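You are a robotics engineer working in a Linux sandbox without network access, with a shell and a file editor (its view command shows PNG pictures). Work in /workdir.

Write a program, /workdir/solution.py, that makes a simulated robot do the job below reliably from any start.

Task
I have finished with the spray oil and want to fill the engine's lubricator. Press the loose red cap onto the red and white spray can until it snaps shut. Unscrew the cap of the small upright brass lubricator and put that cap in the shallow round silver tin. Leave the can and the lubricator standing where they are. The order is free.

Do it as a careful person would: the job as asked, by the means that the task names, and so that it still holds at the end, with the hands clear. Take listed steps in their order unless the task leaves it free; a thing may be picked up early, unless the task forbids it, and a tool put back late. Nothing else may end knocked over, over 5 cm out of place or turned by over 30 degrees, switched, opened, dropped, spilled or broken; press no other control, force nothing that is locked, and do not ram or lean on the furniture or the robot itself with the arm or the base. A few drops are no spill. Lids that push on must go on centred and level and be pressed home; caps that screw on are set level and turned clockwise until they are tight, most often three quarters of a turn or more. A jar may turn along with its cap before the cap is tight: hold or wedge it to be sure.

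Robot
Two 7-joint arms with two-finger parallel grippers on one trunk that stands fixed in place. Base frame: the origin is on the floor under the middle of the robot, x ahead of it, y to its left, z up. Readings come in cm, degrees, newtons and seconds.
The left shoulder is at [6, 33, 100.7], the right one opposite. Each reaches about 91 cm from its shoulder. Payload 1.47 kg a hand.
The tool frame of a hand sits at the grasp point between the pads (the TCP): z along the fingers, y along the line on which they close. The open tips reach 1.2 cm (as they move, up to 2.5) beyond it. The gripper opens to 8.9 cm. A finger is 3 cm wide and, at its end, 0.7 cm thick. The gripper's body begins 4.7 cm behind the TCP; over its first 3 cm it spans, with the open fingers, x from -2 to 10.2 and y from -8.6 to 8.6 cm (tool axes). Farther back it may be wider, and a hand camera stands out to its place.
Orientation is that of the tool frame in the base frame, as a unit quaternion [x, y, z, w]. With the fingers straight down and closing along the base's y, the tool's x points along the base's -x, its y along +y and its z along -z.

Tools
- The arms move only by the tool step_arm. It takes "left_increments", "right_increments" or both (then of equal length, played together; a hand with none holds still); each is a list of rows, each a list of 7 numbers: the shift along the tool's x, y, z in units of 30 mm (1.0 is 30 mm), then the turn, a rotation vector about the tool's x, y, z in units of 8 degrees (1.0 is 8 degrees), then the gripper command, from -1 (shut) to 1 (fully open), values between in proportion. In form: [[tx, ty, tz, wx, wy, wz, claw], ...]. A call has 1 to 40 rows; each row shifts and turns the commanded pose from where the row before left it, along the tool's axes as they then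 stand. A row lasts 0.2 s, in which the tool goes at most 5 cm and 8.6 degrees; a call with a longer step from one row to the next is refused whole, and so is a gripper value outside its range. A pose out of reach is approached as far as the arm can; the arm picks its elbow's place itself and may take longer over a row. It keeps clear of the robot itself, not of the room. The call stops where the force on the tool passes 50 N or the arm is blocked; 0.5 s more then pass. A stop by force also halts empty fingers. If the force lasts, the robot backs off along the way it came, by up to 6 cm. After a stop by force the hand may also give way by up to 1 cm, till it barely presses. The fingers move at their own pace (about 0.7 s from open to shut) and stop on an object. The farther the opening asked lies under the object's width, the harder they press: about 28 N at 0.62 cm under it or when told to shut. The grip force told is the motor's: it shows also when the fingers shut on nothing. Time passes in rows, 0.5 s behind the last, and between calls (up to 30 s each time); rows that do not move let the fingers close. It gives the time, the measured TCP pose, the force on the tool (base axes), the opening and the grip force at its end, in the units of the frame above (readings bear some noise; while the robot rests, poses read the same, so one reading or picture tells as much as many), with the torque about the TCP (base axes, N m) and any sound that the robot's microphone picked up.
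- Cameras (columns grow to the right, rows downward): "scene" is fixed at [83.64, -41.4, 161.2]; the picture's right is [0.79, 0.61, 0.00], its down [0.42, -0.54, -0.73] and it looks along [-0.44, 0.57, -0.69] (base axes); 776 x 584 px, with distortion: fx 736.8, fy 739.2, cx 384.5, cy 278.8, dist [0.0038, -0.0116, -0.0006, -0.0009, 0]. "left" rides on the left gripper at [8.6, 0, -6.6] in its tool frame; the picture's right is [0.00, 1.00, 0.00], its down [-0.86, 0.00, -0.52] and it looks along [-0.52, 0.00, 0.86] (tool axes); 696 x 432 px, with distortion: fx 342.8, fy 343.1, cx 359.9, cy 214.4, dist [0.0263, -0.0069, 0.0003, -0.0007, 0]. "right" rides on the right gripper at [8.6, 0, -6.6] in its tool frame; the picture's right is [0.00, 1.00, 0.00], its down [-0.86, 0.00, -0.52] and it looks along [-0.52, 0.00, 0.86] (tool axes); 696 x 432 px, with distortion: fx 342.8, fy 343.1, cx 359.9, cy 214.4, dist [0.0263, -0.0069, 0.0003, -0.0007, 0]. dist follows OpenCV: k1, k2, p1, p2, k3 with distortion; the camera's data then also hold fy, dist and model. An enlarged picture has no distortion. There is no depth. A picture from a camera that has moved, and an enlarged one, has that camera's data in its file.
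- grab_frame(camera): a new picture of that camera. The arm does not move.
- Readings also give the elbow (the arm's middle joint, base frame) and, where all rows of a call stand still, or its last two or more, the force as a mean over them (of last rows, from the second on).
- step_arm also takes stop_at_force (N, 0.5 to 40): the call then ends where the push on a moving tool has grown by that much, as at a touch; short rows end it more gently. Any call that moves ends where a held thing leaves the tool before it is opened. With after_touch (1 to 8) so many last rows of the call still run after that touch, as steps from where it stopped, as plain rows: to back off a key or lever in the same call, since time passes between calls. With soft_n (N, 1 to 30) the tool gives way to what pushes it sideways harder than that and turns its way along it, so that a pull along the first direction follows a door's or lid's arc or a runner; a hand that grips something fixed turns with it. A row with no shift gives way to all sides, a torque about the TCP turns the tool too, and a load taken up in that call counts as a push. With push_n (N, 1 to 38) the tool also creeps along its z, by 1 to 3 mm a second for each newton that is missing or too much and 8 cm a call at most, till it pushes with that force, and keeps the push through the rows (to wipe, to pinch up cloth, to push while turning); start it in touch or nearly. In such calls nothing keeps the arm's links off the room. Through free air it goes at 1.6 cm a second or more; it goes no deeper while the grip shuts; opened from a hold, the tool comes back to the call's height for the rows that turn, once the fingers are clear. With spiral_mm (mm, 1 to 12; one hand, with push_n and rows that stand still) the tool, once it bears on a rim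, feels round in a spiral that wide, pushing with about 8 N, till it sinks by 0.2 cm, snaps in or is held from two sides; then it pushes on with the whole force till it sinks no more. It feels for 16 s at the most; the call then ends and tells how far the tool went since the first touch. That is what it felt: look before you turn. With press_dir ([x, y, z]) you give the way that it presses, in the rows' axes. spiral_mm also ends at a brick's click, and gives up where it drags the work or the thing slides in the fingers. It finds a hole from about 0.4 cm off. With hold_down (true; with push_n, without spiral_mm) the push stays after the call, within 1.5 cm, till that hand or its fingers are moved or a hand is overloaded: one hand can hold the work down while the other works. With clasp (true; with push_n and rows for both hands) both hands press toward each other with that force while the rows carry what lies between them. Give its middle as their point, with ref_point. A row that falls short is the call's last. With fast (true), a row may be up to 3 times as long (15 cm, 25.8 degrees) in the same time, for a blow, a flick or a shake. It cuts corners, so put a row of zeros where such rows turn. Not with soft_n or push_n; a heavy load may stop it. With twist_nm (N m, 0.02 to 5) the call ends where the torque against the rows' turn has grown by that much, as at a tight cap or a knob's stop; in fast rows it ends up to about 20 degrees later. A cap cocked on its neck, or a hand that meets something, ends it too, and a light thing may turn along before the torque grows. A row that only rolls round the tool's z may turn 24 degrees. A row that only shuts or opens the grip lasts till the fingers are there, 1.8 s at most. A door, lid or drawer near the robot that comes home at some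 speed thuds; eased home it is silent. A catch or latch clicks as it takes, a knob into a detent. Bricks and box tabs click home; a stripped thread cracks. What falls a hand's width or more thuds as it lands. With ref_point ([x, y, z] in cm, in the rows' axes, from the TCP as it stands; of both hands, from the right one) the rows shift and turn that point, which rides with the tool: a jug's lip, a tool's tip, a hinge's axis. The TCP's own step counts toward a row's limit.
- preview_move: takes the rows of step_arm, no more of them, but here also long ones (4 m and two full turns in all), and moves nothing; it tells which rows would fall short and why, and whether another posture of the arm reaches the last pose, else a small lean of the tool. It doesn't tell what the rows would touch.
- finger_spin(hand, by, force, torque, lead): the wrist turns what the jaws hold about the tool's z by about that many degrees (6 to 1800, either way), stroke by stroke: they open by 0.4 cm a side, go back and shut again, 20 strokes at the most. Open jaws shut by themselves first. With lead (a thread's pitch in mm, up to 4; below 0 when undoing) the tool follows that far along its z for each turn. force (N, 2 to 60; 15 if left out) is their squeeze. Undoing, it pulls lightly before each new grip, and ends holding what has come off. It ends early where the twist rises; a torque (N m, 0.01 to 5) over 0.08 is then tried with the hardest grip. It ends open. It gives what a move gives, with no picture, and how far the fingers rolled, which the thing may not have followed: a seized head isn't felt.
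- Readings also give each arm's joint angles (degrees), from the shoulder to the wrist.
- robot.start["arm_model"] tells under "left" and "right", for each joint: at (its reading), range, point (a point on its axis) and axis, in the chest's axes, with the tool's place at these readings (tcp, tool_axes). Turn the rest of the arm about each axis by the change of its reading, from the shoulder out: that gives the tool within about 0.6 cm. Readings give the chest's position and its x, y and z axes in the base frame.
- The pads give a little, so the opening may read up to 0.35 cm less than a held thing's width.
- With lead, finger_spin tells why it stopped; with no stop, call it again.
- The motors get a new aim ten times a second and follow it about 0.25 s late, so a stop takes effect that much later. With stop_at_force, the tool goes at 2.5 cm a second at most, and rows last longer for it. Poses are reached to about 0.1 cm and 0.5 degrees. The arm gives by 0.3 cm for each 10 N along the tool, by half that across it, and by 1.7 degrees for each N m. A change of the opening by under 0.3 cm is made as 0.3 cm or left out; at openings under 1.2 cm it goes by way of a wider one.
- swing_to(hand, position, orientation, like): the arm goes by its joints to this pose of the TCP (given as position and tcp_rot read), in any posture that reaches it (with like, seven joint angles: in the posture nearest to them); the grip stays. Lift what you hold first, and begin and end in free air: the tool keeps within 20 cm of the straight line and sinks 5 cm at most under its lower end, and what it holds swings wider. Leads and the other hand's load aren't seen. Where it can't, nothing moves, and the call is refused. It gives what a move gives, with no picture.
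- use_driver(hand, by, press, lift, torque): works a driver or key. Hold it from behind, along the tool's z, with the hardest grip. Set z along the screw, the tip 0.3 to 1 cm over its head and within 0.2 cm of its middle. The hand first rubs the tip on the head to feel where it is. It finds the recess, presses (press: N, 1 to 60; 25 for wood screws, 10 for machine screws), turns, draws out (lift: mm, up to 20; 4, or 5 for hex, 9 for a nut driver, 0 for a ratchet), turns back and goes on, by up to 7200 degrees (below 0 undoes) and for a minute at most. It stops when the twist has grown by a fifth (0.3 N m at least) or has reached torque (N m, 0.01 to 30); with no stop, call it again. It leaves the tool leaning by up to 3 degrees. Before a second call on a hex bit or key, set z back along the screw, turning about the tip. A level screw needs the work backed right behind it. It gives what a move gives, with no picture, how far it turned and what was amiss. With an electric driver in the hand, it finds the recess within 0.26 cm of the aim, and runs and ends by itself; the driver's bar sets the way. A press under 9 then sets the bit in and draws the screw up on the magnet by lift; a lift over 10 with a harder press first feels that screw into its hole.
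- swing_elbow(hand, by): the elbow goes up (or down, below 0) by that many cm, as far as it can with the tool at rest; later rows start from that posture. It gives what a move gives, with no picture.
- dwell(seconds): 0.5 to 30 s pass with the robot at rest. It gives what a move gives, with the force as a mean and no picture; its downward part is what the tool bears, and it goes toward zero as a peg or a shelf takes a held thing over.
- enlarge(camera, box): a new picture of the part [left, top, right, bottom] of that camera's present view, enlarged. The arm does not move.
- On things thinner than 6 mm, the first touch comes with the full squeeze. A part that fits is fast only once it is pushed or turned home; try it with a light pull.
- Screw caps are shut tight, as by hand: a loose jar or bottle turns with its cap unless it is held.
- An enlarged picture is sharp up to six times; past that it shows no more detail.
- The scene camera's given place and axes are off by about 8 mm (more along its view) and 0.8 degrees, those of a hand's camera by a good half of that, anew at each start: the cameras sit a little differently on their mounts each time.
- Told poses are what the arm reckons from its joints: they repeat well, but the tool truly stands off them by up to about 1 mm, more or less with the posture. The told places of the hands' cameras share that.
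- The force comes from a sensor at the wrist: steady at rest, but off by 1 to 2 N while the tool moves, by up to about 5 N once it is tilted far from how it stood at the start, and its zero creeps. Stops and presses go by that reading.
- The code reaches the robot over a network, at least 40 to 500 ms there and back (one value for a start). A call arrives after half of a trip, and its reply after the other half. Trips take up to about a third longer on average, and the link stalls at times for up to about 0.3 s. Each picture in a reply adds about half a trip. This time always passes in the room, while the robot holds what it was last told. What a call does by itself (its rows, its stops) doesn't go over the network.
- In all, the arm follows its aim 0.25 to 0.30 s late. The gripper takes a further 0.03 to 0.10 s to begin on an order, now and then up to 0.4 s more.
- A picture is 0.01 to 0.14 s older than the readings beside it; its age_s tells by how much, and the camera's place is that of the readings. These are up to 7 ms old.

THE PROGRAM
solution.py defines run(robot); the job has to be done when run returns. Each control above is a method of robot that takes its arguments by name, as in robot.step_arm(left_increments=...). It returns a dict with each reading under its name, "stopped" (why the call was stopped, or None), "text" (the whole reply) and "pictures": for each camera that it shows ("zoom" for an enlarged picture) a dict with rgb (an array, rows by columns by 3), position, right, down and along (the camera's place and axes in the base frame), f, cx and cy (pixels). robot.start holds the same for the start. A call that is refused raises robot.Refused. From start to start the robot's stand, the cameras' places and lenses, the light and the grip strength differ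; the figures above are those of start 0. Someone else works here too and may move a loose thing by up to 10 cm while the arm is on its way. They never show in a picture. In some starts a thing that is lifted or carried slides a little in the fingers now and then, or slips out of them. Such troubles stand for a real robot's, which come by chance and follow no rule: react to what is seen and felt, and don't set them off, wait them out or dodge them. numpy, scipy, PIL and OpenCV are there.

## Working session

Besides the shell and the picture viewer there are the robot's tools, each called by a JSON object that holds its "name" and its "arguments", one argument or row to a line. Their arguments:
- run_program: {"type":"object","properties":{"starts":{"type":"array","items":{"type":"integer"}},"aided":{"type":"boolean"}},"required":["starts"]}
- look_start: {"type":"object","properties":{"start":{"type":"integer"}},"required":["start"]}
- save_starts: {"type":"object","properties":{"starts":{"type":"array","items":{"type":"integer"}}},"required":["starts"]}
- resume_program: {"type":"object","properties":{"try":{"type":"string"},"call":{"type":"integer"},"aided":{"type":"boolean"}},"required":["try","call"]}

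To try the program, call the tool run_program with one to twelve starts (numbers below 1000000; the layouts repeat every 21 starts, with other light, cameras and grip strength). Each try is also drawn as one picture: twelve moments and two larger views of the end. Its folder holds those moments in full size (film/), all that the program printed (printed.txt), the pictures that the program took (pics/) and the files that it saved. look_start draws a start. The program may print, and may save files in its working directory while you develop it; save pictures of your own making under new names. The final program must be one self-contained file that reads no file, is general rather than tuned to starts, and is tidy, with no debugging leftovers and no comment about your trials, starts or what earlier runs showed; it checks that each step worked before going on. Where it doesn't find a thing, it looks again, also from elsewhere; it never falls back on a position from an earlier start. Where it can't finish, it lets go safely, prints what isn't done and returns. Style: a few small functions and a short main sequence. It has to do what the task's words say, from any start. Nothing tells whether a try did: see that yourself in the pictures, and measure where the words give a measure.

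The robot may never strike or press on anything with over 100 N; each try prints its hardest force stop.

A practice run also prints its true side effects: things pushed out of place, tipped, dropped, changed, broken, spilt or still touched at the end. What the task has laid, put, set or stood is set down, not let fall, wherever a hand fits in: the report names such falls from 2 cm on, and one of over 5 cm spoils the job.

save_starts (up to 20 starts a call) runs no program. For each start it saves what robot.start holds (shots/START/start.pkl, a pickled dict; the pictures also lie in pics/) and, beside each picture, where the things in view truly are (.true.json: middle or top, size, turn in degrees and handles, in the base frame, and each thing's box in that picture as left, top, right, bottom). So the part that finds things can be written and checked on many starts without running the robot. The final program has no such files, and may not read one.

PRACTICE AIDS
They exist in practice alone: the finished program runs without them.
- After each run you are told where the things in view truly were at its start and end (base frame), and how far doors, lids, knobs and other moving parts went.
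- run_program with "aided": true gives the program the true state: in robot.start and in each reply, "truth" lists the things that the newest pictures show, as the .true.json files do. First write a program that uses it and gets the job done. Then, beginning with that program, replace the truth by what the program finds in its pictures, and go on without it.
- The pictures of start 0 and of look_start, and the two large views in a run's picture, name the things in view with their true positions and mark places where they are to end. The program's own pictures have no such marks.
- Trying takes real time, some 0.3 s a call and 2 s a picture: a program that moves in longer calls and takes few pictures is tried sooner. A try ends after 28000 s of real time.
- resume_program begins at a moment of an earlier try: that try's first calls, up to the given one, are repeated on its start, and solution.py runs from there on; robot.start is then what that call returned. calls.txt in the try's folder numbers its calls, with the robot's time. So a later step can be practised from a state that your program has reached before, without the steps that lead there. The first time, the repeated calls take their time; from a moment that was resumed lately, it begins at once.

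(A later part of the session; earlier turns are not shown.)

```bash
cd /workdir && cat src/dbg.py; cat mk.sh; cat dev/ed.py; cat dev/ld.py; ls; ls runs 2>/dev/null | tail
```

```text
# ---- dev wrapper
_run = run
def run(robot):
    np.set_printoptions(precision=2, suppress=True, linewidth=220)
    log = open('log.txt', 'w'); T = {}
    def P(*a): print(*a, file=log, flush=True)
    def note(r):
        for t in r.get('truth') or []: T[t['name']] = t
    def tr(n):
        t = T.get(n); return '' if not t else f"{n[:3]}{n[-3:]} {t['centre']} y{t['yaw']} t{t['tilt']}"
    import inspect
    def who(): return next(f.function for f in inspect.stack()[2:] if 'self' not in f.frame.f_locals and not f.function.startswith(('<', '_')))
    note(robot.start)
    play, measure, look = Arm.play, Arm.measure, Arm.look_for
    def _play(s, rows, **o):
        try: return play(s, rows, **o)
        finally:
            R = s.readings; p, A = s.pose(); w = who(); note(R)
            other = 'right' if s.side == 'left' else 'left'
            x = ''
            if robot.start.get('truth') and w in ('pick_red_cap', 'press_red_cap_on') and s.claw < 0:
                note(robot.grab_frame(camera='right')); x = tr('lid') + ' ' + tr('penetrating oil can') + f" rel {np.array(T['lid']['centre']) - p}"
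            if w in ("unscrew", "hold_lubricator", "lay_in_tin", "comes_loose"):
                p = p + A @ CORNER
                x = f"| o F{R[other+'_force']} g{R[other+'_finger_gap']} z{R[other+'_position'][2]}"
                if SPY and robot.start.get('truth'): note(robot.grab_frame(camera='right' if w != 'lay_in_tin' else 'left')); x += ' ' + tr('brass lubricator') + ' ' + tr('lubricator cap')
            P(f"{R['time_s']:.0f} {w} {s.side[0]} n{len(rows)} {p} {np.round(s.angles())} F{s.read('force')} Mz{s.read('moment')[2]} g{s.read('finger_gap')} J7 {s.read('joint angles')[6]:.0f} {'STOP '+R['stopped'][:60] if R['stopped'] else ''} {s.heard} {x}")
    def _measure(s, thing, pic):
        cam, maps = Camera(pic, s.correction), colour_maps(pic['rgb'])
        r = measure(s, thing, pic)
        P('   measure', thing.name, [round(float(c), 2) for _, c in likely_places(thing, maps, cam, s.bench)], bool(r), thing.at, round(thing.yaw), 'misfit %.3f' % last[0])
        return r
    last = [0]
    global fit_outlines
    fit = fit_outlines
    def fit_outlines(*a):
        r = fit(*a); last[0] = r[3]
        if len(a[3]) > 1: P('   CAL', *r)
        return r
    Arm.play, Arm.measure = _play, _measure
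    _run(robot)
SPY = False
#!/bin/bash
# mk.sh [spy|clean]
if [ "$1" = clean ]; then cp src/main.py solution.py; else cat src/main.py src/dbg.py > solution.py; fi
if [ "$1" = spy ]; then echo "SPY = True" >> solution.py; fi
python3 -m py_compile solution.py
class Ed:
    def __init__(s,f='src/main.py'): s.f=f; s.s=open(f).read()
    def rep(s,a,b):
        assert s.s.count(a)==1,(s.s.count(a),a); s.s=s.s.replace(a,b)
    def between(s,a,b,new):
        i=s.s.index(a); j=s.s.index(b,i) if b else len(s.s); s.s=s.s[:i]+new+s.s[j:]
    def save(s): open(s.f,'w').write(s.s)
import sys,json,glob,cv2,numpy as np; sys.path.insert(0,'src')
from main import *
np.set_printoptions(precision=2,suppress=True,linewidth=200)
def load(f):
    p=json.load(open(f[:-4]+'.json')); p['rgb']=cv2.imread(f)[...,::-1].copy(); return p
__pycache__
dev
g_v01_side.png
g_v02_side.png
g_v03_side.png
g_v04_side.png
g_v05_side.png
g_v06_side.png
g_v07_back.png
g_v08_back.png
g_v09_back.png
g_v10_back.png
g_v11_back.png
g_v12_back.png
m.png
m2.png
m_left_a.png
m_scene_a.png
mk.sh
mm.py
mont.py
pics
runs
shots
solution.py
src
start0
summ.py
013_start7
014_start0
015_start0
016_start0
017_start1
017_start13
017_start14
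017_start2
017_start4
017_start6
```

```bash
cd /workdir && cat runs/017_start1/log.txt | cut -c1-230 | head -150; ls runs/017_start1
```

```text
2 run l n4 [ 37.97  27.97 119.98] [195.  90.] F[0.2, 0.0, -0.2] Mz-0.01 g8.9 J7 -143   
3 find r n4 [ 47.99 -17.98 120.05] [165. 100.] F[-0.3, -0.2, 0.0] Mz-0.01 g8.9 J7 -141   
   measure red cap [1.0] True [ 59.98 -12.4   87.06] -8 misfit 0.009
7 locate r n4 [ 51.5  -10.05 110.86] [165. 115.] F[-0.3, 0.0, 0.0] Mz-0.01 g8.9 J7 -123   
   measure red cap [1.0] True [ 60.11 -12.5   87.42] 140 misfit 0.007
12 locate r n9 [ 61.24 -13.85 111.17] [130.  90.] F[-0.4, -0.1, 0.0] Mz0.0 g8.9 J7 -114   
   measure red cap [1.0] True [ 59.36 -12.75  87.07] 61 misfit 0.010
18 locate r n19 [ 50.73 -15.87 110.9 ] [20. 70.] F[-0.1, 0.2, 0.0] Mz-0.02 g8.9 J7 4   
   measure red cap [1.0] True [ 58.36 -12.05  86.71] 329 misfit 0.008
23 locate r n13 [ 57.39 -10.86 110.99] [-50.  90.] F[-0.4, 0.1, 0.2] Mz0.0 g8.9 J7 72   
   measure red cap [1.0] True [ 58.4  -11.29  87.03] -12 misfit 0.007
29 locate r n14 [ 54.75 -16.62 111.03] [-125.  110.] F[-0.1, 0.2, 0.1] Mz-0.02 g8.9 J7 135   
   measure red cap [1.0] True [ 59.68 -11.1   87.34] 217 misfit 0.007
   CAL [ 58.88 -12.02  88.  ] 224.86455056776367 [-0.06 -0.14 -1.32  0.21  0.37  0.03] 0.015032674277833629
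40 find r n40 [ 48.43 -17.95 119.37] [145. 101.] F[0.0, 0.1, 0.0] Mz-0.01 g8.9 J7 -121   
41 find r n3 [ 47.96 -18.   119.92] [165. 100.] F[-0.2, -0.1, 0.0] Mz-0.01 g8.9 J7 -143   
   measure spray can [1.0, 0.38] True [57.41  0.25 88.  ] 69 misfit 0.004
52 locate r n40 [ 53.22  -6.05 111.75] [-105.  110.] F[-0.2, 0.2, 0.3] Mz-0.01 g8.9 J7 124   
54 locate r n3 [ 53.62  -5.18 111.12] [-125.  110.] F[0.0, -0.1, 0.4] Mz0.0 g8.9 J7 149   
   measure spray can [1.0] True [57.41 -0.02 88.  ] 1 misfit 0.006
57 pick_red_cap r n1 [ 53.6   -5.14 111.09] [-125.  110.] F[-0.3, 0.2, 0.4] Mz-0.02 g8.9 J7 149   
59 locate r n4 [ 55.45 -16.76 110.94] [-125.  110.] F[0.0, 0.2, 0.3] Mz-0.01 g8.9 J7 134   
   measure red cap [1.0] True [ 58.89 -12.    88.  ] 76 misfit 0.009
62 pick_red_cap r n2 [ 58.92 -12.   110.99] [-125.  110.] F[-0.3, 0.3, 0.3] Mz-0.03 g8.9 J7 137   
64 pick_red_cap r n5 [ 58.84 -12.02  96.46] [-125.  110.] F[-0.1, 0.3, 0.5] Mz-0.02 g8.9 J7 130   
69 pick_red_cap r n20 [ 58.91 -12.02  91.64] [-125.  110.] F[-0.2, 0.1, 0.4] Mz-0.01 g8.9 J7 126   
72 pick_red_cap r n1 [ 58.87 -11.97  91.81] [-125.  110.] F[0.6, -0.2, 2.9] Mz-0.02 g5.82 J7 126   lidlid [59.0, -11.9, 90.3] y-90.0 t0 pencan [57.5, 0.0, 96.1] y-90.0 t0 rel [ 0.13  0.07 -1.51]
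74 locate r n6 [ 58.97 -11.95 110.78] [-125.  110.] F[0.0, 0.3, -0.2] Mz-0.02 g5.82 J7 137   
76 locate r n3 [ 53.62  -5.42 111.11] [-125.  110.] F[-0.3, 0.3, 0.1] Mz-0.02 g5.82 J7 148   
   measure spray can [1.0] True [57.37 -0.06 88.  ] 288 misfit 0.001
79 press_red_cap_on r n2 [ 57.45  -0.09 111.04] [-125.  110.] F[-0.3, 0.1, 0.4] Mz-0.03 g5.82 J7 150   lidlid [57.4, 0.0, 109.5] y-90.0 t0 pencan [57.5, 0.0, 96.1] y-90.0 t0 rel [-0.05  0.09 -1.54]
81 press_red_cap_on r n1 [ 57.32  -0.06 108.46] [-125.  110.] F[-0.4, 0.2, -0.1] Mz-0.04 g6.27 J7 150   lidlid [57.4, -0.1, 107.0] y-90.0 t0 pencan [57.5, 0.0, 96.1] y-90.0 t0 rel [ 0.08 -0.04 -1.46]
86 press_red_cap_on r n20 [ 57.38   0.   104.81] [-125.  110.] F[0.0, 0.3, 1.0] Mz-0.02 g6.46 J7 149 STOP stopped in row 17 (right hand): the force on the tool change  lidlid [57.4, 0.0, 103.4] y-90.0 t0 pencan [57.5, 0.0, 96.1] y
90 press_red_cap_on r n10 [ 57.41   0.01 104.66] [-125.  111.] F[-0.3, 0.0, 0.7] Mz-0.01 g6.46 J7 149 STOP stopped in row 10 (right hand): the force on the tool change snap lidlid [57.5, 0.0, 103.3] y-91.0 t0 pencan [57.5, 0.0, 96
92 press_red_cap_on r n1 [ 57.32   0.01 104.67] [-125.  110.] F[-0.2, 0.4, 0.3] Mz-0.02 g8.9 J7 149  snap 
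93 let_go l n1 [ 37.98  27.99 119.98] [195.  90.] F[0.1, -0.1, 0.1] Mz-0.01 g8.9 J7 -143   
94 let_go l n1 [ 37.98  27.99 119.98] [195.  90.] F[0.1, -0.1, 0.1] Mz-0.01 g8.9 J7 -143   
95 run l n1 [ 37.99  27.98 119.97] [195.  90.] F[0.1, 0.0, 0.2] Mz0.0 g8.9 J7 -143   
97 let_go r n1 [ 57.32   0.01 104.65] [-125.  110.] F[-0.3, 0.3, 0.4] Mz-0.03 g8.9 J7 149  snap 
98 let_go r n2 [ 57.28   0.04 110.9 ] [-125.  110.] F[-0.2, 0.2, 0.1] Mz-0.03 g8.9 J7 151  snap 
107 run r n40 [ 40.24 -24.98 119.04] [133.  92.] F[-0.3, 0.3, 0.3] Mz0.0 g8.9 J7 -115  snap 
109 run r n5 [ 38.08 -28.05 120.06] [165.  90.] F[-0.3, 0.3, 0.5] Mz-0.01 g8.9 J7 -148  snap 
111 find l n5 [ 48.06  18.1  120.1 ] [195. 100.] F[0.3, 0.0, 0.0] Mz0.0 g8.9 J7 -139   
   measure lubricator [1.0] True [56.85 19.9  88.27] 269 misfit 0.011
114 locate l n3 [ 46.66  17.03 111.01] [195. 120.] F[0.1, 0.1, 0.1] Mz-0.01 g8.9 J7 -119   
   measure lubricator [1.0] True [56.98 19.89 87.97] 269 misfit 0.011
119 locate l n10 [ 58.2   21.02 111.06] [230.  90.] F[-0.3, 0.2, 0.2] Mz-0.01 g8.9 J7 -121   
   measure lubricator [0.8] True [57.34 19.64 88.35] 270 misfit 0.016
125 locate l n19 [ 48.99  22.81 110.96] [340.  70.] F[0.0, 0.0, 0.0] Mz-0.01 g8.9 J7 -2   
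   measure lubricator [0.62] True [58.04 20.16 88.46] 270 misfit 0.010
130 locate l n12 [ 56.63  19.16 111.  ] [400.  90.] F[0.1, 0.4, 0.3] Mz0.0 g8.9 J7 54   
   measure lubricator [0.85] True [57.89 20.6  88.34] 270 misfit 0.015
136 locate l n17 [ 53.49  25.51 110.99] [490. 112.] F[0.1, 0.0, 0.1] Mz-0.01 g8.9 J7 130   
   measure lubricator [1.0] True [57.09 20.53 88.08] 270 misfit 0.011
   CAL [57.58 20.16 88.01] 269.81487455026394 [ 0.32  0.1   0.43 -0.46 -0.37 -0.02] 0.019079985914002385
147 find l n40 [ 48.51  18.67 119.14] [222. 101.] F[0.0, -0.1, -0.1] Mz0.01 g8.9 J7 -114   
149 find l n4 [ 48.    18.03 119.99] [195. 100.] F[0.1, 0.0, 0.3] Mz0.0 g8.9 J7 -141   
   measure tin [0.7] True [69.44 26.1  88.01] 0 misfit 0.019
160 locate l n40 [ 62.35  27.88 112.25] [465. 107.] F[-0.1, 0.0, 0.1] Mz0.0 g8.9 J7 97   
162 locate l n6 [ 64.51  29.4  111.01] [505. 108.] F[0.1, 0.0, 0.0] Mz-0.01 g8.9 J7 137   
   measure tin [0.86] True [69.56 26.11 88.01] 0 misfit 0.019
168 open_the_lubricator l n14 [ 44.94  35.08 115.95] [420. 100.] F[0.0, 0.3, 0.1] Mz0.01 g8.9 J7 60   
169 hold_lubricator r n1 [ 36.59 -27.66 117.55] [165.  90.] F[-0.4, 0.4, 0.4] Mz0.01 g4.48 J7 -148  snap | o F[0.1, 0.1, -0.1] g8.9 z115.98
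174 locate r n17 [ 53.96  13.22 111.67] [66. 80.] F[-0.4, 0.5, 0.4] Mz-0.02 g4.48 J7 -23  snap 
   measure lubricator [1.0] True [57.44 20.   88.  ] 270 misfit 0.027
178 hold_lubricator r n9 [ 58.05  20.94 113.78] [61. 23.] F[-0.3, 0.7, 0.4] Mz-0.09 g4.48 J7 -80  snap | o F[-0.1, 0.0, 0.0] g8.9 z115.95
180 hold_lubricator r n6 [58.07 21.06 95.87] [61. 23.] F[-0.5, 0.7, 0.5] Mz-0.09 g4.48 J7 -147  snap | o F[-0.1, 0.0, -0.1] g8.9 z115.96
186 hold_lubricator r n24 [57.94 20.92 90.65] [61. 23.] F[0.0, 0.9, 1.1] Mz-0.09 g4.45 J7 -154 STOP stopped in row 24 (right hand): the force on the tool change snap | o F[0.0, 0.0, -0.1] g8.9 z115.96
187 hold_lubricator r n1 [57.89 20.92 90.75] [61. 23.] F[-0.4, 0.6, 0.5] Mz-0.08 g4.48 J7 -154  snap | o F[-0.1, 0.0, 0.0] g8.9 z115.96
189 hold_lubricator r n1 [57.95 20.95 90.79] [61. 23.] F[-0.4, 0.6, 2.6] Mz-0.08 g2.18 J7 -154  snap | o F[-0.1, -0.1, 0.0] g8.9 z115.96
190 hold_lubricator r n1 [58.02 21.   90.83] [61. 23.] F[-1.9, -1.2, 10.4] Mz-0.08 g2.18 J7 -154  snap | o F[-0.2, 0.0, -0.1] g8.9 z115.97
191 unscrew l n1 [ 45.47  36.   113.27] [420. 100.] F[-0.1, -0.1, -0.1] Mz0.0 g3.23 J7 60   | o F[-1.7, -1.1, 10.2] g2.18 z90.36
194 locate l n6 [ 58.36  21.84 111.05] [421. 100.] F[0.1, 0.1, 0.3] Mz0.0 g3.23 J7 62   
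   measure lubricator [1.0] True [57.65 20.33 88.01] 263 misfit 0.028
198 unscrew l n7 [ 57.88  20.42 108.41] [399. 120.] F[0.0, 0.1, -0.2] Mz0.01 g3.23 J7 47   | o F[-1.5, -0.3, 10.7] g2.18 z90.35
199 unscrew l n1 [ 57.86  20.41 108.4 ] [399. 120.] F[0.0, 0.0, -0.1] Mz0.0 g3.23 J7 47   | o F[-1.5, -0.5, 10.9] g2.18 z90.35
201 unscrew l n5 [57.89 20.54 92.61] [399. 120.] F[0.0, 0.0, 0.5] Mz0.01 g3.23 J7 32   | o F[-2.0, -0.9, 11.3] g2.18 z90.35
202 unscrew l n1 [57.86 20.48 91.45] [399. 120.] F[-0.1, 0.3, -0.1] Mz0.02 g3.23 J7 32   | o F[-1.5, -0.3, 11.1] g2.18 z90.35
204 unscrew l n1 [57.89 20.46 91.5 ] [399. 120.] F[1.5, -0.9, 1.3] Mz0.01 g1.98 J7 32   | o F[-1.2, 0.1, 10.5] g2.18 z90.34
206 unscrew l n7 [57.67 20.61 91.49] [442. 120.] F[0.0, -2.1, 3.1] Mz-0.02 g1.98 J7 63   | o F[-0.7, 0.5, 10.5] g2.18 z90.34
207 comes_loose l n1 [57.65 20.64 91.5 ] [443. 120.] F[1.7, -2.3, -3.4] Mz-0.04 g1.98 J7 64   | o F[-0.7, 0.8, 10.4] g2.18 z90.35
209 unscrew l n1 [57.64 20.65 91.51] [443. 120.] F[0.1, -0.1, -0.1] Mz-0.02 g3.2 J7 64   | o F[-0.9, 0.8, 10.2] g2.18 z90.34
211 unscrew l n7 [57.93 20.51 92.79] [398. 120.] F[0.2, 0.0, 0.1] Mz-0.01 g3.2 J7 33   | o F[-0.5, 1.3, 9.9] g2.18 z90.34
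212 unscrew l n1 [57.85 20.53 92.54] [399. 121.] F[-0.1, 0.0, 0.0] Mz0.01 g3.2 J7 34   | o F[-0.7, 1.0, 10.2] g2.18 z90.34
214 unscrew l n1 [57.93 20.49 91.51] [399. 120.] F[0.0, 0.1, 0.3] Mz0.01 g3.2 J7 33   | o F[-1.3, 0.3, 10.8] g2.18 z90.34
215 unscrew l n1 [57.91 20.52 91.58] [398. 120.] F[0.6, -0.7, 0.9] Mz-0.02 g1.98 J7 32   | o F[-0.9, 0.9, 10.3] g2.18 z90.34
218 unscrew l n7 [57.68 20.66 91.59] [443. 120.] F[1.2, -0.5, 2.4] Mz0.0 g1.98 J7 64   | o F[-0.4, 0.9, 10.0] g2.18 z90.34
219 comes_loose l n1 [57.66 20.67 91.6 ] [443. 120.] F[2.4, -0.4, -3.1] Mz0.0 g1.98 J7 64   | o F[-1.3, 0.3, 10.6] g2.18 z90.34
221 unscrew l n1 [57.65 20.64 91.62] [443. 120.] F[0.1, -0.1, 0.0] Mz-0.02 g3.2 J7 64   | o F[-1.1, 0.6, 10.3] g2.18 z90.34
223 unscrew l n7 [57.89 20.65 92.76] [399. 120.] F[0.1, 0.4, -0.1] Mz0.01 g3.2 J7 34   | o F[-0.8, 0.9, 10.0] g2.18 z90.34
224 unscrew l n1 [57.9  20.4  92.45] [399. 120.] F[0.1, 0.2, 0.0] Mz0.02 g3.2 J7 34   | o F[-1.0, 0.6, 10.3] g2.18 z90.34
225 unscrew l n1 [57.84 20.53 91.5 ] [399. 120.] F[0.0, 0.2, 0.1] Mz0.01 g3.2 J7 33   | o F[-1.2, 0.5, 10.5] g2.18 z90.34
227 unscrew l n1 [57.87 20.5  91.55] [399. 120.] F[1.5, -0.9, 0.2] Mz0.02 g1.98 J7 33   | o F[-1.2, 0.9, 10.3] g2.18 z90.34
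229 unscrew l n7 [57.67 20.61 91.56] [443. 120.] F[-0.3, 0.2, 2.1] Mz-0.02 g1.98 J7 64   | o F[0.1, 1.0, 9.9] g2.18 z90.34
230 comes_loose l n1 [57.64 20.62 91.58] [443. 120.] F[3.0, -0.4, -4.3] Mz0.0 g1.98 J7 65   | o F[-1.5, 0.4, 10.6] g2.18 z90.34
232 unscrew l n1 [57.61 20.62 91.59] [443. 120.] F[0.1, 0.0, 0.1] Mz-0.01 g3.17 J7 65   | o F[-1.1, 0.7, 10.3] g2.18 z90.34
235 unscrew l n7 [57.96 20.55 92.88] [399. 120.] F[0.1, 0.1, 0.2] Mz0.0 g3.2 J7 35   | o F[-0.7, 1.1, 10.2] g2.18 z90.34
236 unscrew l n1 [57.9  20.52 92.46] [398. 120.] F[-0.2, 0.0, 0.0] Mz0.01 g3.17 J7 34   | o F[-1.1, 0.8, 10.4] g2.18 z90.34
237 unscrew l n1 [57.82 20.53 91.57] [399. 120.] F[0.1, 0.0, 0.0] Mz0.0 g3.2 J7 34   | o F[-1.2, 0.6, 10.5] g2.18 z90.34
239 unscrew l n1 [57.85 20.47 91.46] [399. 120.] F[1.1, -0.7, 0.0] Mz0.01 g1.98 J7 34   | o F[-1.1, 1.0, 10.3] g2.18 z90.34
241 unscrew l n7 [57.64 20.59 91.5 ] [443. 120.] F[0.9, -2.3, -0.2] Mz0.0 g1.98 J7 65   | o F[-0.7, 0.9, 10.5] g2.18 z90.34
242 comes_loose l n1 [57.62 20.66 91.51] [443. 120.] F[0.1, -1.2, -6.4] Mz0.0 g1.98 J7 65   | o F[-0.8, 1.8, 10.2] g2.18 z90.34
244 unscrew l n1 [57.64 20.63 91.55] [443. 120.] F[0.0, 0.0, -0.1] Mz-0.01 g3.2 J7 65   | o F[-0.2, 1.5, 10.0] g2.18 z90.33
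246 unscrew l n7 [57.93 20.64 92.88] [399. 120.] F[-0.1, 0.0, -0.3] Mz0.0 g3.2 J7 35   | o F[0.6, 2.1, 9.5] g2.18 z90.33
248 unscrew l n1 [57.83 20.43 92.55] [399. 120.] F[-0.1, -0.1, 0.0] Mz0.0 g3.2 J7 35   | o F[0.0, 1.4, 9.8] g2.18 z90.33
249 unscrew l n1 [57.87 20.55 91.54] [399. 120.] F[-0.2, 0.1, 0.1] Mz0.02 g3.2 J7 34   | o F[-0.2, 1.3, 10.1] g2.18 z90.33
250 unscrew l n1 [57.88 20.52 91.54] [399. 120.] F[1.2, -1.1, 0.1] Mz0.0 g1.98 J7 34   | o F[-0.6, 1.4, 10.2] g2.18 z90.33
253 unscrew l n7 [57.72 20.62 91.53] [443. 120.] F[-0.4, -0.3, 2.4] Mz0.0 g1.98 J7 65   | o F[0.2, 1.0, 10.0] g2.18 z90.33
254 comes_loose l n1 [57.7  20.61 91.54] [443. 120.] F[2.1, -0.4, -5.7] Mz0.01 g1.98 J7 65   | o F[-0.8, 0.5, 10.5] g2.18 z90.33
256 unscrew l n1 [57.69 20.6  91.57] [442. 120.] F[0.0, -0.1, 0.1] Mz0.0 g3.2 J7 65   | o F[-0.4, 0.8, 10.2] g2.18 z90.33
258 unscrew l n7 [57.92 20.58 92.74] [399. 120.] F[0.0, -0.2, 0.2] Mz-0.01 g3.2 J7 35   | o F[-0.8, 0.7, 10.2] g2.18 z90.33
260 unscrew l n1 [57.86 20.46 92.55] [399. 120.] F[0.1, -0.1, 0.0] Mz-0.01 g3.2 J7 35   | o F[-0.9, 0.5, 10.4] g2.18 z90.33
261 unscrew l n1 [57.93 20.56 91.58] [399. 120.] F[-0.1, -0.1, 0.3] Mz0.01 g3.2 J7 35   | o F[-0.8, 0.5, 10.5] g2.18 z90.33
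262 unscrew l n1 [57.9  20.5  91.54] [398. 120.] F[0.7, -1.2, 0.5] Mz0.0 g1.98 J7 34   | o F[-0.6, 1.2, 10.1] g2.18 z90.32
265 unscrew l n7 [57.68 20.64 91.53] [443. 120.] F[0.4, -2.2, 2.3] Mz-0.01 g1.98 J7 66   | o F[0.0, 1.3, 9.8] g2.18 z90.32
266 comes_loose l n1 [57.67 20.65 91.54] [443. 120.] F[1.5, -2.0, -4.2] Mz-0.02 g1.98 J7 66   | o F[-0.5, 1.2, 10.2] g2.18 z90.33
268 unscrew l n1 [57.66 20.66 91.57] [443. 120.] F[0.0, 0.1, 0.1] Mz0.0 g3.2 J7 66   | o F[-0.5, 1.2, 10.0] g2.18 z90.32
270 unscrew l n7 [57.91 20.61 92.78] [399. 120.] F[0.0, -0.1, 0.2] Mz-0.01 g3.2 J7 36   | o F[-0.3, 1.3, 9.8] g2.18 z90.32
271 unscrew l n1 [57.91 20.45 92.58] [399. 120.] F[0.1, -0.1, 0.5] Mz0.0 g3.2 J7 36   | o F[-1.0, 0.6, 10.3] g2.18 z90.32
273 unscrew l n1 [57.83 20.47 91.46] [399. 120.] F[0.0, -0.1, 0.3] Mz0.0 g3.2 J7 35   | o F[-0.9, 0.9, 10.2] g2.18 z90.32
274 unscrew l n1 [57.83 20.47 91.51] [398. 120.] F[0.6, -0.2, 0.8] Mz0.0 g1.98 J7 35   | o F[-0.7, 1.1, 10.0] g2.18 z90.32
276 unscrew l n7 [57.66 20.57 91.5 ] [443. 121.] F[0.0, -2.2, 2.8] Mz-0.02 g1.98 J7 66   | o F[0.4, 1.6, 9.6] g2.18 z90.32
278 comes_loose l n1 [57.64 20.59 91.51] [443. 120.] F[1.4, -2.4, -3.1] Mz-0.01 g1.98 J7 66   | o F[-0.3, 1.5, 10.0] g2.18 z90.33
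280 unscrew l n1 [57.62 20.59 91.53] [443. 120.] F[0.0, 0.1, 0.1] Mz0.0 g3.17 J7 66   | o F[-0.5, 1.4, 9.8] g2.18 z90.32
282 unscrew l n7 [57.91 20.62 92.8 ] [399. 120.] F[-0.2, 0.1, 0.1] Mz0.02 g3.17 J7 36   | o F[-0.8, 1.1, 10.2] g2.18 z90.32
283 unscrew l n1 [57.93 20.44 92.58] [399. 120.] F[0.1, 0.2, 0.2] Mz0.01 g3.17 J7 36   | o F[-0.6, 1.2, 9.9] g2.18 z90.32
285 unscrew l n1 [57.86 20.58 91.47] [399. 120.] F[0.0, 0.1, 0.1] Mz0.0 g3.17 J7 35   | o F[-0.7, 1.0, 10.0] g2.18 z90.32
286 unscrew l n1 [57.87 20.56 91.49] [399. 120.] F[1.7, -1.3, 0.2] Mz0.01 g1.98 J7 35   | o F[-0.9, 1.6, 9.9] g2.18 z90.33
288 unscrew l n7 [57.69 20.65 91.51] [443. 120.] F[0.8, 0.1, -0.2] Mz-0.02 g1.98 J7 66   | o F[-0.4, 1.2, 9.9] g2.18 z90.33
290 comes_loose l n1 [57.65 20.65 91.53] [443. 120.] F[2.1, 0.2, -8.0] Mz0.0 g1.98 J7 66   | o F[-1.6, 0.5, 10.4] g2.18 z90.34
292 unscrew l n1 [57.6  20.64 91.56] [443. 120.] F[-0.1, 0.2, 0.0] Mz0.0 g3.17 J7 66   | o F[-0.8, 0.6, 10.1] g2.18 z90.31
294 unscrew l n7 [57.87 20.55 92.79] [399. 120.] F[0.2, 0.1, 0.2] Mz0.0 g3.17 J7 37   | o F[-0.4, 1.4, 9.8] g2.18 z90.31
295 unscrew l n1 [57.94 20.45 92.53] [399. 120.] F[-0.2, 0.1, 0.1] Mz0.02 g3.17 J7 37   | o F[-0.8, 0.6, 10.1] g2.18 z90.31
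296 unscrew l n1 [57.88 20.6  91.59] [399. 120.] F[0.1, 0.0, 0.1] Mz0.0 g3.17 J7 36   | o F[-0.8, 0.6, 10.2] g2.18 z90.31
298 unscrew l n1 [57.89 20.52 91.53] [399. 120.] F[1.6, -1.9, 0.2] Mz0.01 g1.98 J7 36   | o F[-1.0, 1.2, 10.0] g2.18 z90.34
300 unscrew l n7 [57.69 20.65 91.55] [443. 120.] F[0.9, -2.2, 0.3] Mz0.0 g1.98 J7 66   | o F[-0.1, 1.4, 9.7] g2.18 z90.34
302 comes_loose l n1 [57.64 20.7  91.57] [443. 120.] F[1.7, -0.5, -7.8] Mz-0.02 g1.98 J7 67   | o F[-1.1, 1.1, 10.2] g2.18 z90.34
303 unscrew l n1 [57.58 20.68 91.55] [443. 120.] F[0.1, 0.0, 0.0] Mz-0.01 g3.2 J7 66   | o F[-0.7, 0.9, 10.0] g2.18 z90.34
306 unscrew l n7 [57.99 20.55 92.87] [399. 120.] F[-0.1, 0.1, 0.1] Mz0.01 g3.2 J7 37   | o F[0.0, 1.4, 9.5] g2.18 z90.34
307 unscrew l n1 [57.84 20.48 92.55] [399. 120.] F[0.1, 0.2, 0.3] Mz0.0 g3.2 J7 37   | o F[-0.3, 1.1, 9.8] g2.18 z90.34
308 unscrew l n1 [57.86 20.5  91.48] [399. 120.] F[-0.1, 0.1, 0.2] Mz0.01 g3.2 J7 36   | o F[-0.8, 0.7, 10.1] g2.18 z90.34
310 unscrew l n1 [57.9  20.56 91.52] [399. 120.] F[0.9, -1.0, 0.1] Mz0.01 g1.98 J7 36   | o F[-0.9, 1.4, 10.1] g2.18 z90.34
312 unscrew l n7 [57.71 20.65 91.52] [443. 120.] F[-1.7, 1.1, 2.3] Mz-0.03 g1.98 J7 67   | o F[0.3, 1.1, 9.8] g2.18 z90.31
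313 comes_loose l n1 [57.69 20.65 91.53] [443. 120.] F[2.5, 0.0, -4.9] Mz-0.01 g1.98 J7 67   | o F[-0.9, 0.4, 10.2] g2.18 z90.32
315 unscrew l n1 [57.68 20.63 91.56] [443. 120.] F[-0.1, 0.0, -0.1] Mz0.0 g3.17 J7 67   | o F[-0.5, 0.8, 10.0] g2.18 z90.31
317 unscrew l n7 [57.94 20.57 92.89] [399. 120.] F[-0.1, -0.1, 0.1] Mz-0.01 g3.2 J7 37   | o F[-0.5, 0.9, 10.1] g2.18 z90.31
318 unscrew l n1 [57.85 20.44 92.42] [398. 120.] F[-0.1, 0.1, 0.2] Mz0.0 g3.17 J7 37   | o F[-0.5, 0.8, 10.0] g2.18 z90.31
320 unscrew l n1 [57.86 20.54 91.47] [399. 120.] F[0.0, 0.2, -0.2] Mz0.01 g3.2 J7 37   | o F[0.0, 0.9, 9.8] g2.18 z90.31
321 unscrew l n1 [57.9  20.49 91.51] [399. 120.] F[1.2, -0.8, 0.1] Mz0.0 g1.98 J7 37   | o F[-0.6, 0.9, 9.9] g2.18 z90.31
324 unscrew l n7 [57.68 20.63 91.52] [442. 120.] F[-0.1, -2.3, 0.0] Mz-0.02 g1.98 J7 66   | o F[0.1, 1.4, 9.9] g2.18 z90.31
calls.txt
film
film.png
log.txt
pics
printed.txt
solution.py
```

```bash
cd /workdir && cat runs/017_start1/log.txt | cut -c1-230 | tail -32; cat runs/017_start1/printed.txt; cat shots/0/*scene*.true.json 2>/dev/null | head -c 3000; ls shots/0
```

```text
381 unscrew l n1 [57.84 20.46 91.52] [399. 120.] F[0.3, -1.9, 1.3] Mz0.01 g1.98 J7 38   | o F[-0.3, 1.2, 9.3] g2.18 z90.3
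383 unscrew l n7 [57.69 20.61 91.52] [443. 120.] F[0.3, -2.5, 3.0] Mz-0.01 g1.98 J7 67   | o F[0.5, 1.9, 8.9] g2.18 z90.29
384 comes_loose l n1 [57.67 20.62 91.53] [442. 120.] F[1.3, -2.5, -3.1] Mz0.0 g1.98 J7 68   | o F[-0.2, 1.5, 9.3] g2.18 z90.3
386 unscrew l n1 [57.65 20.63 91.54] [443. 120.] F[-0.1, 0.0, 0.1] Mz0.01 g3.2 J7 68   | o F[-0.5, 1.6, 9.0] g2.18 z90.31
388 unscrew l n7 [57.87 20.55 92.85] [399. 120.] F[-0.1, -0.1, 0.0] Mz0.01 g3.2 J7 39   | o F[-1.0, 1.0, 9.5] g2.18 z90.3
390 unscrew l n1 [57.84 20.56 92.51] [398. 120.] F[0.0, 0.2, 0.2] Mz0.02 g3.2 J7 39   | o F[-0.6, 1.2, 9.4] g2.18 z90.31
391 unscrew l n1 [57.97 20.5  91.54] [399. 120.] F[0.0, 0.2, 0.2] Mz0.02 g3.2 J7 38   | o F[-0.9, 0.7, 9.6] g2.18 z90.3
392 unscrew l n1 [57.93 20.5  91.53] [399. 120.] F[-0.4, 0.8, 0.3] Mz0.02 g1.98 J7 38   | o F[-0.5, 1.1, 9.1] g2.18 z90.3
395 unscrew l n7 [57.67 20.68 91.51] [443. 120.] F[0.2, -0.3, 0.4] Mz-0.01 g1.98 J7 68   | o F[-0.3, 0.9, 9.3] g2.18 z90.3
396 comes_loose l n1 [57.67 20.69 91.85] [443. 120.] F[0.1, 0.1, -0.1] Mz-0.01 g1.98 J7 68   | o F[-0.2, 1.2, 9.1] g2.18 z90.3
397 comes_loose l n1 [57.75 20.61 92.26] [442. 120.] F[0.2, 0.1, -0.2] Mz-0.02 g1.98 J7 68   | o F[-0.3, 1.1, 9.1] g2.18 z90.31
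398 comes_loose l n1 [57.69 20.63 92.66] [442. 120.] F[0.1, 0.2, -0.1] Mz-0.02 g1.98 J7 69   | o F[0.0, 1.3, 8.9] g2.18 z90.31
400 comes_loose l n1 [57.72 20.59 93.13] [442. 120.] F[0.0, 0.0, -0.3] Mz0.0 g1.98 J7 69   | o F[-0.2, 1.2, 9.0] g2.18 z90.31
401 unscrew l n1 [57.66 20.63 96.04] [443. 120.] F[0.0, 0.0, -0.4] Mz-0.01 g1.98 J7 71   | o F[-0.1, 1.2, 9.0] g2.18 z90.31
402 open_the_lubricator l n4 [ 57.66  20.5  110.98] [443. 120.] F[0.0, 0.1, -0.3] Mz-0.01 g1.98 J7 80   
406 open_the_lubricator l n11 [ 64.65  29.41 111.1 ] [505. 108.] F[-0.2, 0.3, 0.1] Mz-0.01 g1.98 J7 140   
408 let_go r n1 [56.64 18.52 90.3 ] [61. 22.] F[-0.2, 0.9, 0.4] Mz-0.08 g4.19 J7 -154  snap 
410 let_go r n6 [ 56.72  18.65 110.19] [61. 23.] F[0.2, 0.8, 0.3] Mz-0.03 g4.19 J7 -91  snap 
417 open_the_lubricator r n25 [ 37.87 -28.   119.98] [165.  90.] F[-0.2, 0.8, 0.6] Mz-0.01 g4.19 J7 -156  snap 
418 locate l n1 [ 64.59  29.48 110.99] [505. 108.] F[0.1, 0.3, 0.2] Mz-0.01 g1.98 J7 140   
   measure tin [0.83] True [69.57 26.12 88.01] 0 misfit 0.028
422 lay_in_tin l n5 [68.91 26.53 92.03] [505. 108.] F[0.1, -0.1, 0.2] Mz0.0 g1.98 J7 137   | o F[-0.1, 0.8, 0.2] g4.19 z119.95
428 lay_in_tin l n17 [68.86 26.51 88.43] [505. 108.] F[-0.2, 0.3, 0.6] Mz-0.01 g1.98 J7 135 STOP stopped in row 17 (left hand): the force on the tool changed  | o F[-0.1, 0.8, 0.4] g4.19 z119.95
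429 lay_in_tin l n1 [68.87 26.52 88.42] [505. 108.] F[0.0, 0.3, 0.2] Mz-0.01 g2.59 J7 135   | o F[-0.1, 0.9, 0.3] g4.19 z119.95
431 lay_in_tin l n2 [68.89 26.52 92.33] [505. 108.] F[0.1, 0.1, -0.2] Mz-0.01 g2.59 J7 137   | o F[0.0, 0.8, 0.3] g4.19 z119.95
432 let_go l n1 [69.47 26.12 95.22] [505. 108.] F[0.1, 0.1, 0.3] Mz0.0 g4.61 J7 137   
434 let_go l n5 [ 69.51  26.18 110.99] [505. 108.] F[-0.1, 0.0, 0.4] Mz0.0 g4.61 J7 142   
444 run l n40 [ 42.67  27.52 118.6 ] [241.  93.] F[0.0, 0.0, 0.2] Mz0.01 g4.61 J7 -110   
446 run l n7 [ 37.97  27.8  120.01] [195.  90.] F[0.2, 0.2, 0.0] Mz0.01 g4.61 J7 -154   
448 let_go r n1 [ 37.9  -27.97 119.95] [165.  90.] F[-0.1, 0.8, 0.3] Mz0.0 g6.21 J7 -156  snap 
449 let_go r n1 [ 37.9  -27.97 119.95] [165.  90.] F[-0.2, 0.8, 0.4] Mz-0.01 g6.21 J7 -156  snap 
450 run r n1 [ 37.96 -27.99 119.98] [165.  90.] F[-0.2, 1.0, 0.4] Mz0.0 g6.21 J7 -157  snap 
pics
start.pkl
```

```bash
cd /workdir && ls runs | tr '\n' ' '; grep -l "left the tool" -r runs --include=*.txt; grep -h -B4 -A3 "left the tool" -r runs --include=printed.txt | cut -c1-330 | head -40
```

```text
003_start0 004_start0 005_start0 006_start0 007_start0 008_start0 009_start0 010_start0 011_start1 011_start10 011_start11 011_start12 011_start2 011_start3 011_start4 011_start5 011_start6 011_start7 011_start8 011_start9 012_start0 013_start2 013_start3 013_start4 013_start7 014_start0 015_start0 016_start0 017_start1 017_start13 017_start14 017_start2 017_start4 017_start6 runs/015_start0/log.txt
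runs/011_start6/printed.txt
runs/010_start0/printed.txt
gap 6.32 5.4
h1 [ 0.06  0.03 -1.27] 0 6.28 None None
h2 [  0.88  -6.58 -18.77] 0 6.09 stopped in row 4 (right hand): the held thing left the tool; the commanded pose is now the measured one thud
h3 [  1.07  -8.02 -15.62] 0 6.09 None None
h4 [  1.05  -7.93 -12.63] 0 6.24 None None
MOVED hh 41.4 {'name': 'second big end nut', 'centre': [73.9, 33.3, 88.9], 'size': [0.6, 0.6, 0.4], 'yaw': -76.0, 'tilt': 87, 'foot_top_z': [88.6, 89.2]} {'name': 'second big end nut', 'centre': [75.5, 33.7, 88.9], 'size': [0.6, 0.6, 0.4], 'yaw': -76.0, 'tilt': 87, 'foot_top_z': [88.6, 89.2]}
--
197.9 move left [57.51 15.11 95.82] err [-0.04 -0.02 -0.02] F [0.3, 0.2, 0.2] M [-0.02, 0.04, -0.02] gap 3.26 0.0 J [46.4, 12.9, -40.5, 110.4, 43.9, 61.1, 79.5] stop None
200.4 move left [57.59 15.15 95.93] err [-0.    0.05  0.01] rot 0.2 F [0.4, 0.5, 0.3] M [-0.04, 0.04, 0.04] gap 3.26 0.0 J [29.0, 38.8, -30.1, 68.1, 33.8, 103.6, 30.7] stop None
201.2 move left [57.53 15.06 94.79] err [-0.06 -0.04  0.07] rot 0.1 F [0.3, 0.3, 0.5] M [-0.01, -0.01, 0.03] gap 3.26 0.0 J [29.4, 38.9, -29.9, 69.9, 33.9, 101.9, 30.2] stop None
202.4 grip left [57.55 15.05 94.77]  F [1.0, -0.2, 0.3] M [-0.05, 0.03, 0.01] gap 2.01 28.0 J [29.4, 38.9, -29.9, 69.9, 33.9, 101.9, 30.2] stop None
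206.0 TURN left [57.54 14.63 95.05]  F [0.1, -0.5, 0.6] M [-0.03, 0.05, -0.01] gap 0.0 22.3 J [46.7, 14.3, -40.9, 110.3, 46.1, 61.4, 77.6] stop stopped in row 13 (left hand): the held thing left the tool; the commanded pose is now the measured one
206.0 TURN right [56.11 13.41 90.76]  F [0.2, 1.3, 0.0] M [-0.04, -0.03, -0.05] gap 1.87 28.3 J [64.8, 29.0, -27.3, 108.5, 131.8, 31.8, -133.2] stop stopped in row 13 (left hand): the held thing left the tool; the commanded pose is now the measured one
HEARD None
    {'name': 'brass lubricator', 'centre': [57.4, 15.0, 89.9], 'yaw': -103.0, 'tilt': 8, 'foot_top_z': [88.0, 91.9]}
    {'name': 'lubricator cap', 'centre': [57.6, 15.9, 92.1], 'yaw': 54.0, 'tilt': 8, 'foot_top_z': [91.4, 92.8]}
--
211.6 move left [57.46 14.57 96.22] err [-0.07 -0.03 -0.04] F [0.6, 0.0, 0.1] M [0.01, 0.08, -0.04] gap 3.26 0.1 J [46.9, 13.2, -41.0, 109.6, 44.6, 62.3, 79.0] stop None
214.2 move left [57.63 15.14 95.91] err [ 0.04  0.04 -0.03] rot 0.3 F [0.5, 0.2, 0.3] M [0.0, 0.05, 0.01] gap 3.26 0.1 J [28.0, 38.8, -28.6, 67.7, 33.1, 103.6, 31.4] stop None
215.0 move left [57.55 15.08 94.79] err [-0.04 -0.02  0.05] rot 0.3 F [0.3, 0.3, 0.5] M [-0.01, 0.02, 0.02] gap 3.26 0.0 J [28.5, 38.4, -28.5, 70.2, 33.2, 101.4, 30.5] stop None
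216.0 grip left [57.56 15.28 94.78]  F [-1.0, 2.9, 1.2] M [0.08, 0.02, -0.01] gap 1.97 27.7 J [28.5, 38.4, -28.6, 70.3, 33.0, 101.5, 30.5] stop None
219.9 TURN left [57.32 14.8  94.91]  F [1.0, -0.7, 0.5] M [-0.03, 0.08, -0.04] gap 0.0 22.7 J [46.0, 13.1, -39.6, 111.7, 45.3, 59.7, 78.3] stop stopped in row 13 (left hand): the held thing left the tool; the commanded pose is now the measured one
219.9 TURN right [56.   13.62 90.77]  F [-0.2, 0.7, 0.4] M [-0.06, -0.02, -0.04] gap 1.87 27.5 J [64.9, 29.0, -27.1, 108.4, 131.7, 31.8, -133.1] stop stopped in row 13 (left hand): the held thing left the tool; the commanded pose is now the measured one
HEARD None
    {'name': 'brass lubricator', 'centre': [57.2, 15.2, 90.0], 'yaw': -103.0, 'tilt': 11, 'foot_top_z': [87.9, 92.0]}
    {'name': 'lubricator cap', 'centre': [57.5, 16.1, 92.1], 'yaw': 53.0, 'tilt': 11, 'foot_top_z': [91.3, 92.8]}
```

View /workdir/start0/pics/000_scene.png

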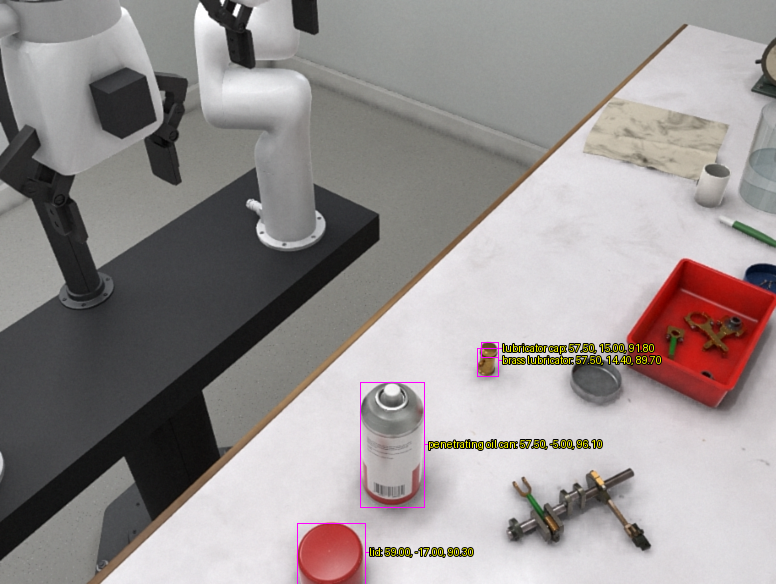

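```bash
cd /workdir && cut -c1-260 runs/011_start6/printed.txt | head -40; cat runs/011_start6/calls.txt | cut -c1-200 | head -40; grep -n -B3 -A3 "left the tool" runs/015_start0/log.txt | cut -c1-250
```

```text
gap 6.32 5.4
h1 [ 0.06  0.03 -1.27] 0 6.28 None None
h2 [  0.88  -6.58 -18.77] 0 6.09 stopped in row 4 (right hand): the held thing left the tool; the commanded pose is now the measured one thud
h3 [  1.07  -8.02 -15.62] 0 6.09 None None
h4 [  1.05  -7.93 -12.63] 0 6.24 None None
MOVED hh 41.4 {'name': 'second big end nut', 'centre': [73.9, 33.3, 88.9], 'size': [0.6, 0.6, 0.4], 'yaw': -76.0, 'tilt': 87, 'foot_top_z': [88.6, 89.2]} {'name': 'second big end nut', 'centre': [75.5, 33.7, 88.9], 'size': [0.6, 0.6, 0.4], 'yaw': -76.0, 'tilt'
1 1.5 s step_arm
2 1.8 s grab_frame
3 3.8 s step_arm
4 4.1 s grab_frame
5 5.9 s step_arm
6 6.2 s grab_frame
7 9.4 s step_arm
8 9.7 s grab_frame
9 11.2 s step_arm
10 13.3 s step_arm
11 13.6 s grab_frame
12 15.3 s step_arm
13 15.5 s grab_frame
14 16.8 s step_arm
15 17.1 s grab_frame
16 21.6 s step_arm
17 21.9 s grab_frame
18 23.9 s step_arm
19 25.6 s step_arm
20 28.4 s step_arm
21 31.9 s step_arm
22 32.1 s grab_frame
23 33.9 s step_arm
24 34.2 s grab_frame
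25 37.5 s step_arm
26 37.8 s grab_frame
27 39.6 s step_arm
28 41.4 s step_arm
29 41.7 s grab_frame
30 44.7 s step_arm
108-219 unscrew l n7 [57.82 15.41 91.85] [443. 120.] F[-0.7, 2.0, 7.5] Mz-0.05 g2.01 J7 71   | o F[1.3, -1.5, -8.2] g2.18 z90.98 brator [57.6, 14.5, 90.2] y-97.0 t1 lubcap [57.7, 15.0, 92.3] y119.0 t1
109-221 unscrew l n5 [57.77 15.51 92.38] [443. 120.] F[1.7, 2.1, -1.5] Mz-0.01 g2.01 J7 71   | o F[-1.1, -2.0, 0.8] g2.18 z91.5 brator [57.6, 14.6, 90.7] y-97.0 t1 lubcap [57.7, 15.1, 92.8] y119.0 t1
110-222 unscrew l n1 [57.68 15.81 94.18] [443. 119.] F[8.4, 5.3, -19.8] Mz0.04 g2.01 J7 74   | o F[-8.4, -4.6, 19.0] g2.18 z93.19 brator [57.6, 15.0, 92.4] y-97.0 t3 lubcap [57.6, 15.4, 94.6] y118.0 t3
111:223 open_the_lubricator l n4 [ 57.58  15.27 106.16] [443. 120.] F[0.6, 0.2, 0.0] Mz-0.04 g0.0 J7 80 STOP stopped in row 3 (left hand): the held thing left the tool;   
112-224 let_go l n1 [ 57.59  15.28 106.13] [443. 120.] F[0.7, 0.2, 0.5] Mz-0.04 g2.01 J7 80   
113-225 let_go l n2 [ 57.58  15.31 111.01] [443. 120.] F[0.5, 0.4, 0.3] Mz-0.01 g2.01 J7 84   
114-234 run l n40 [ 37.98  27.93 119.95] [195.  90.] F[0.2, -0.3, -0.1] Mz0.02 g2.01 J7 -145   
```

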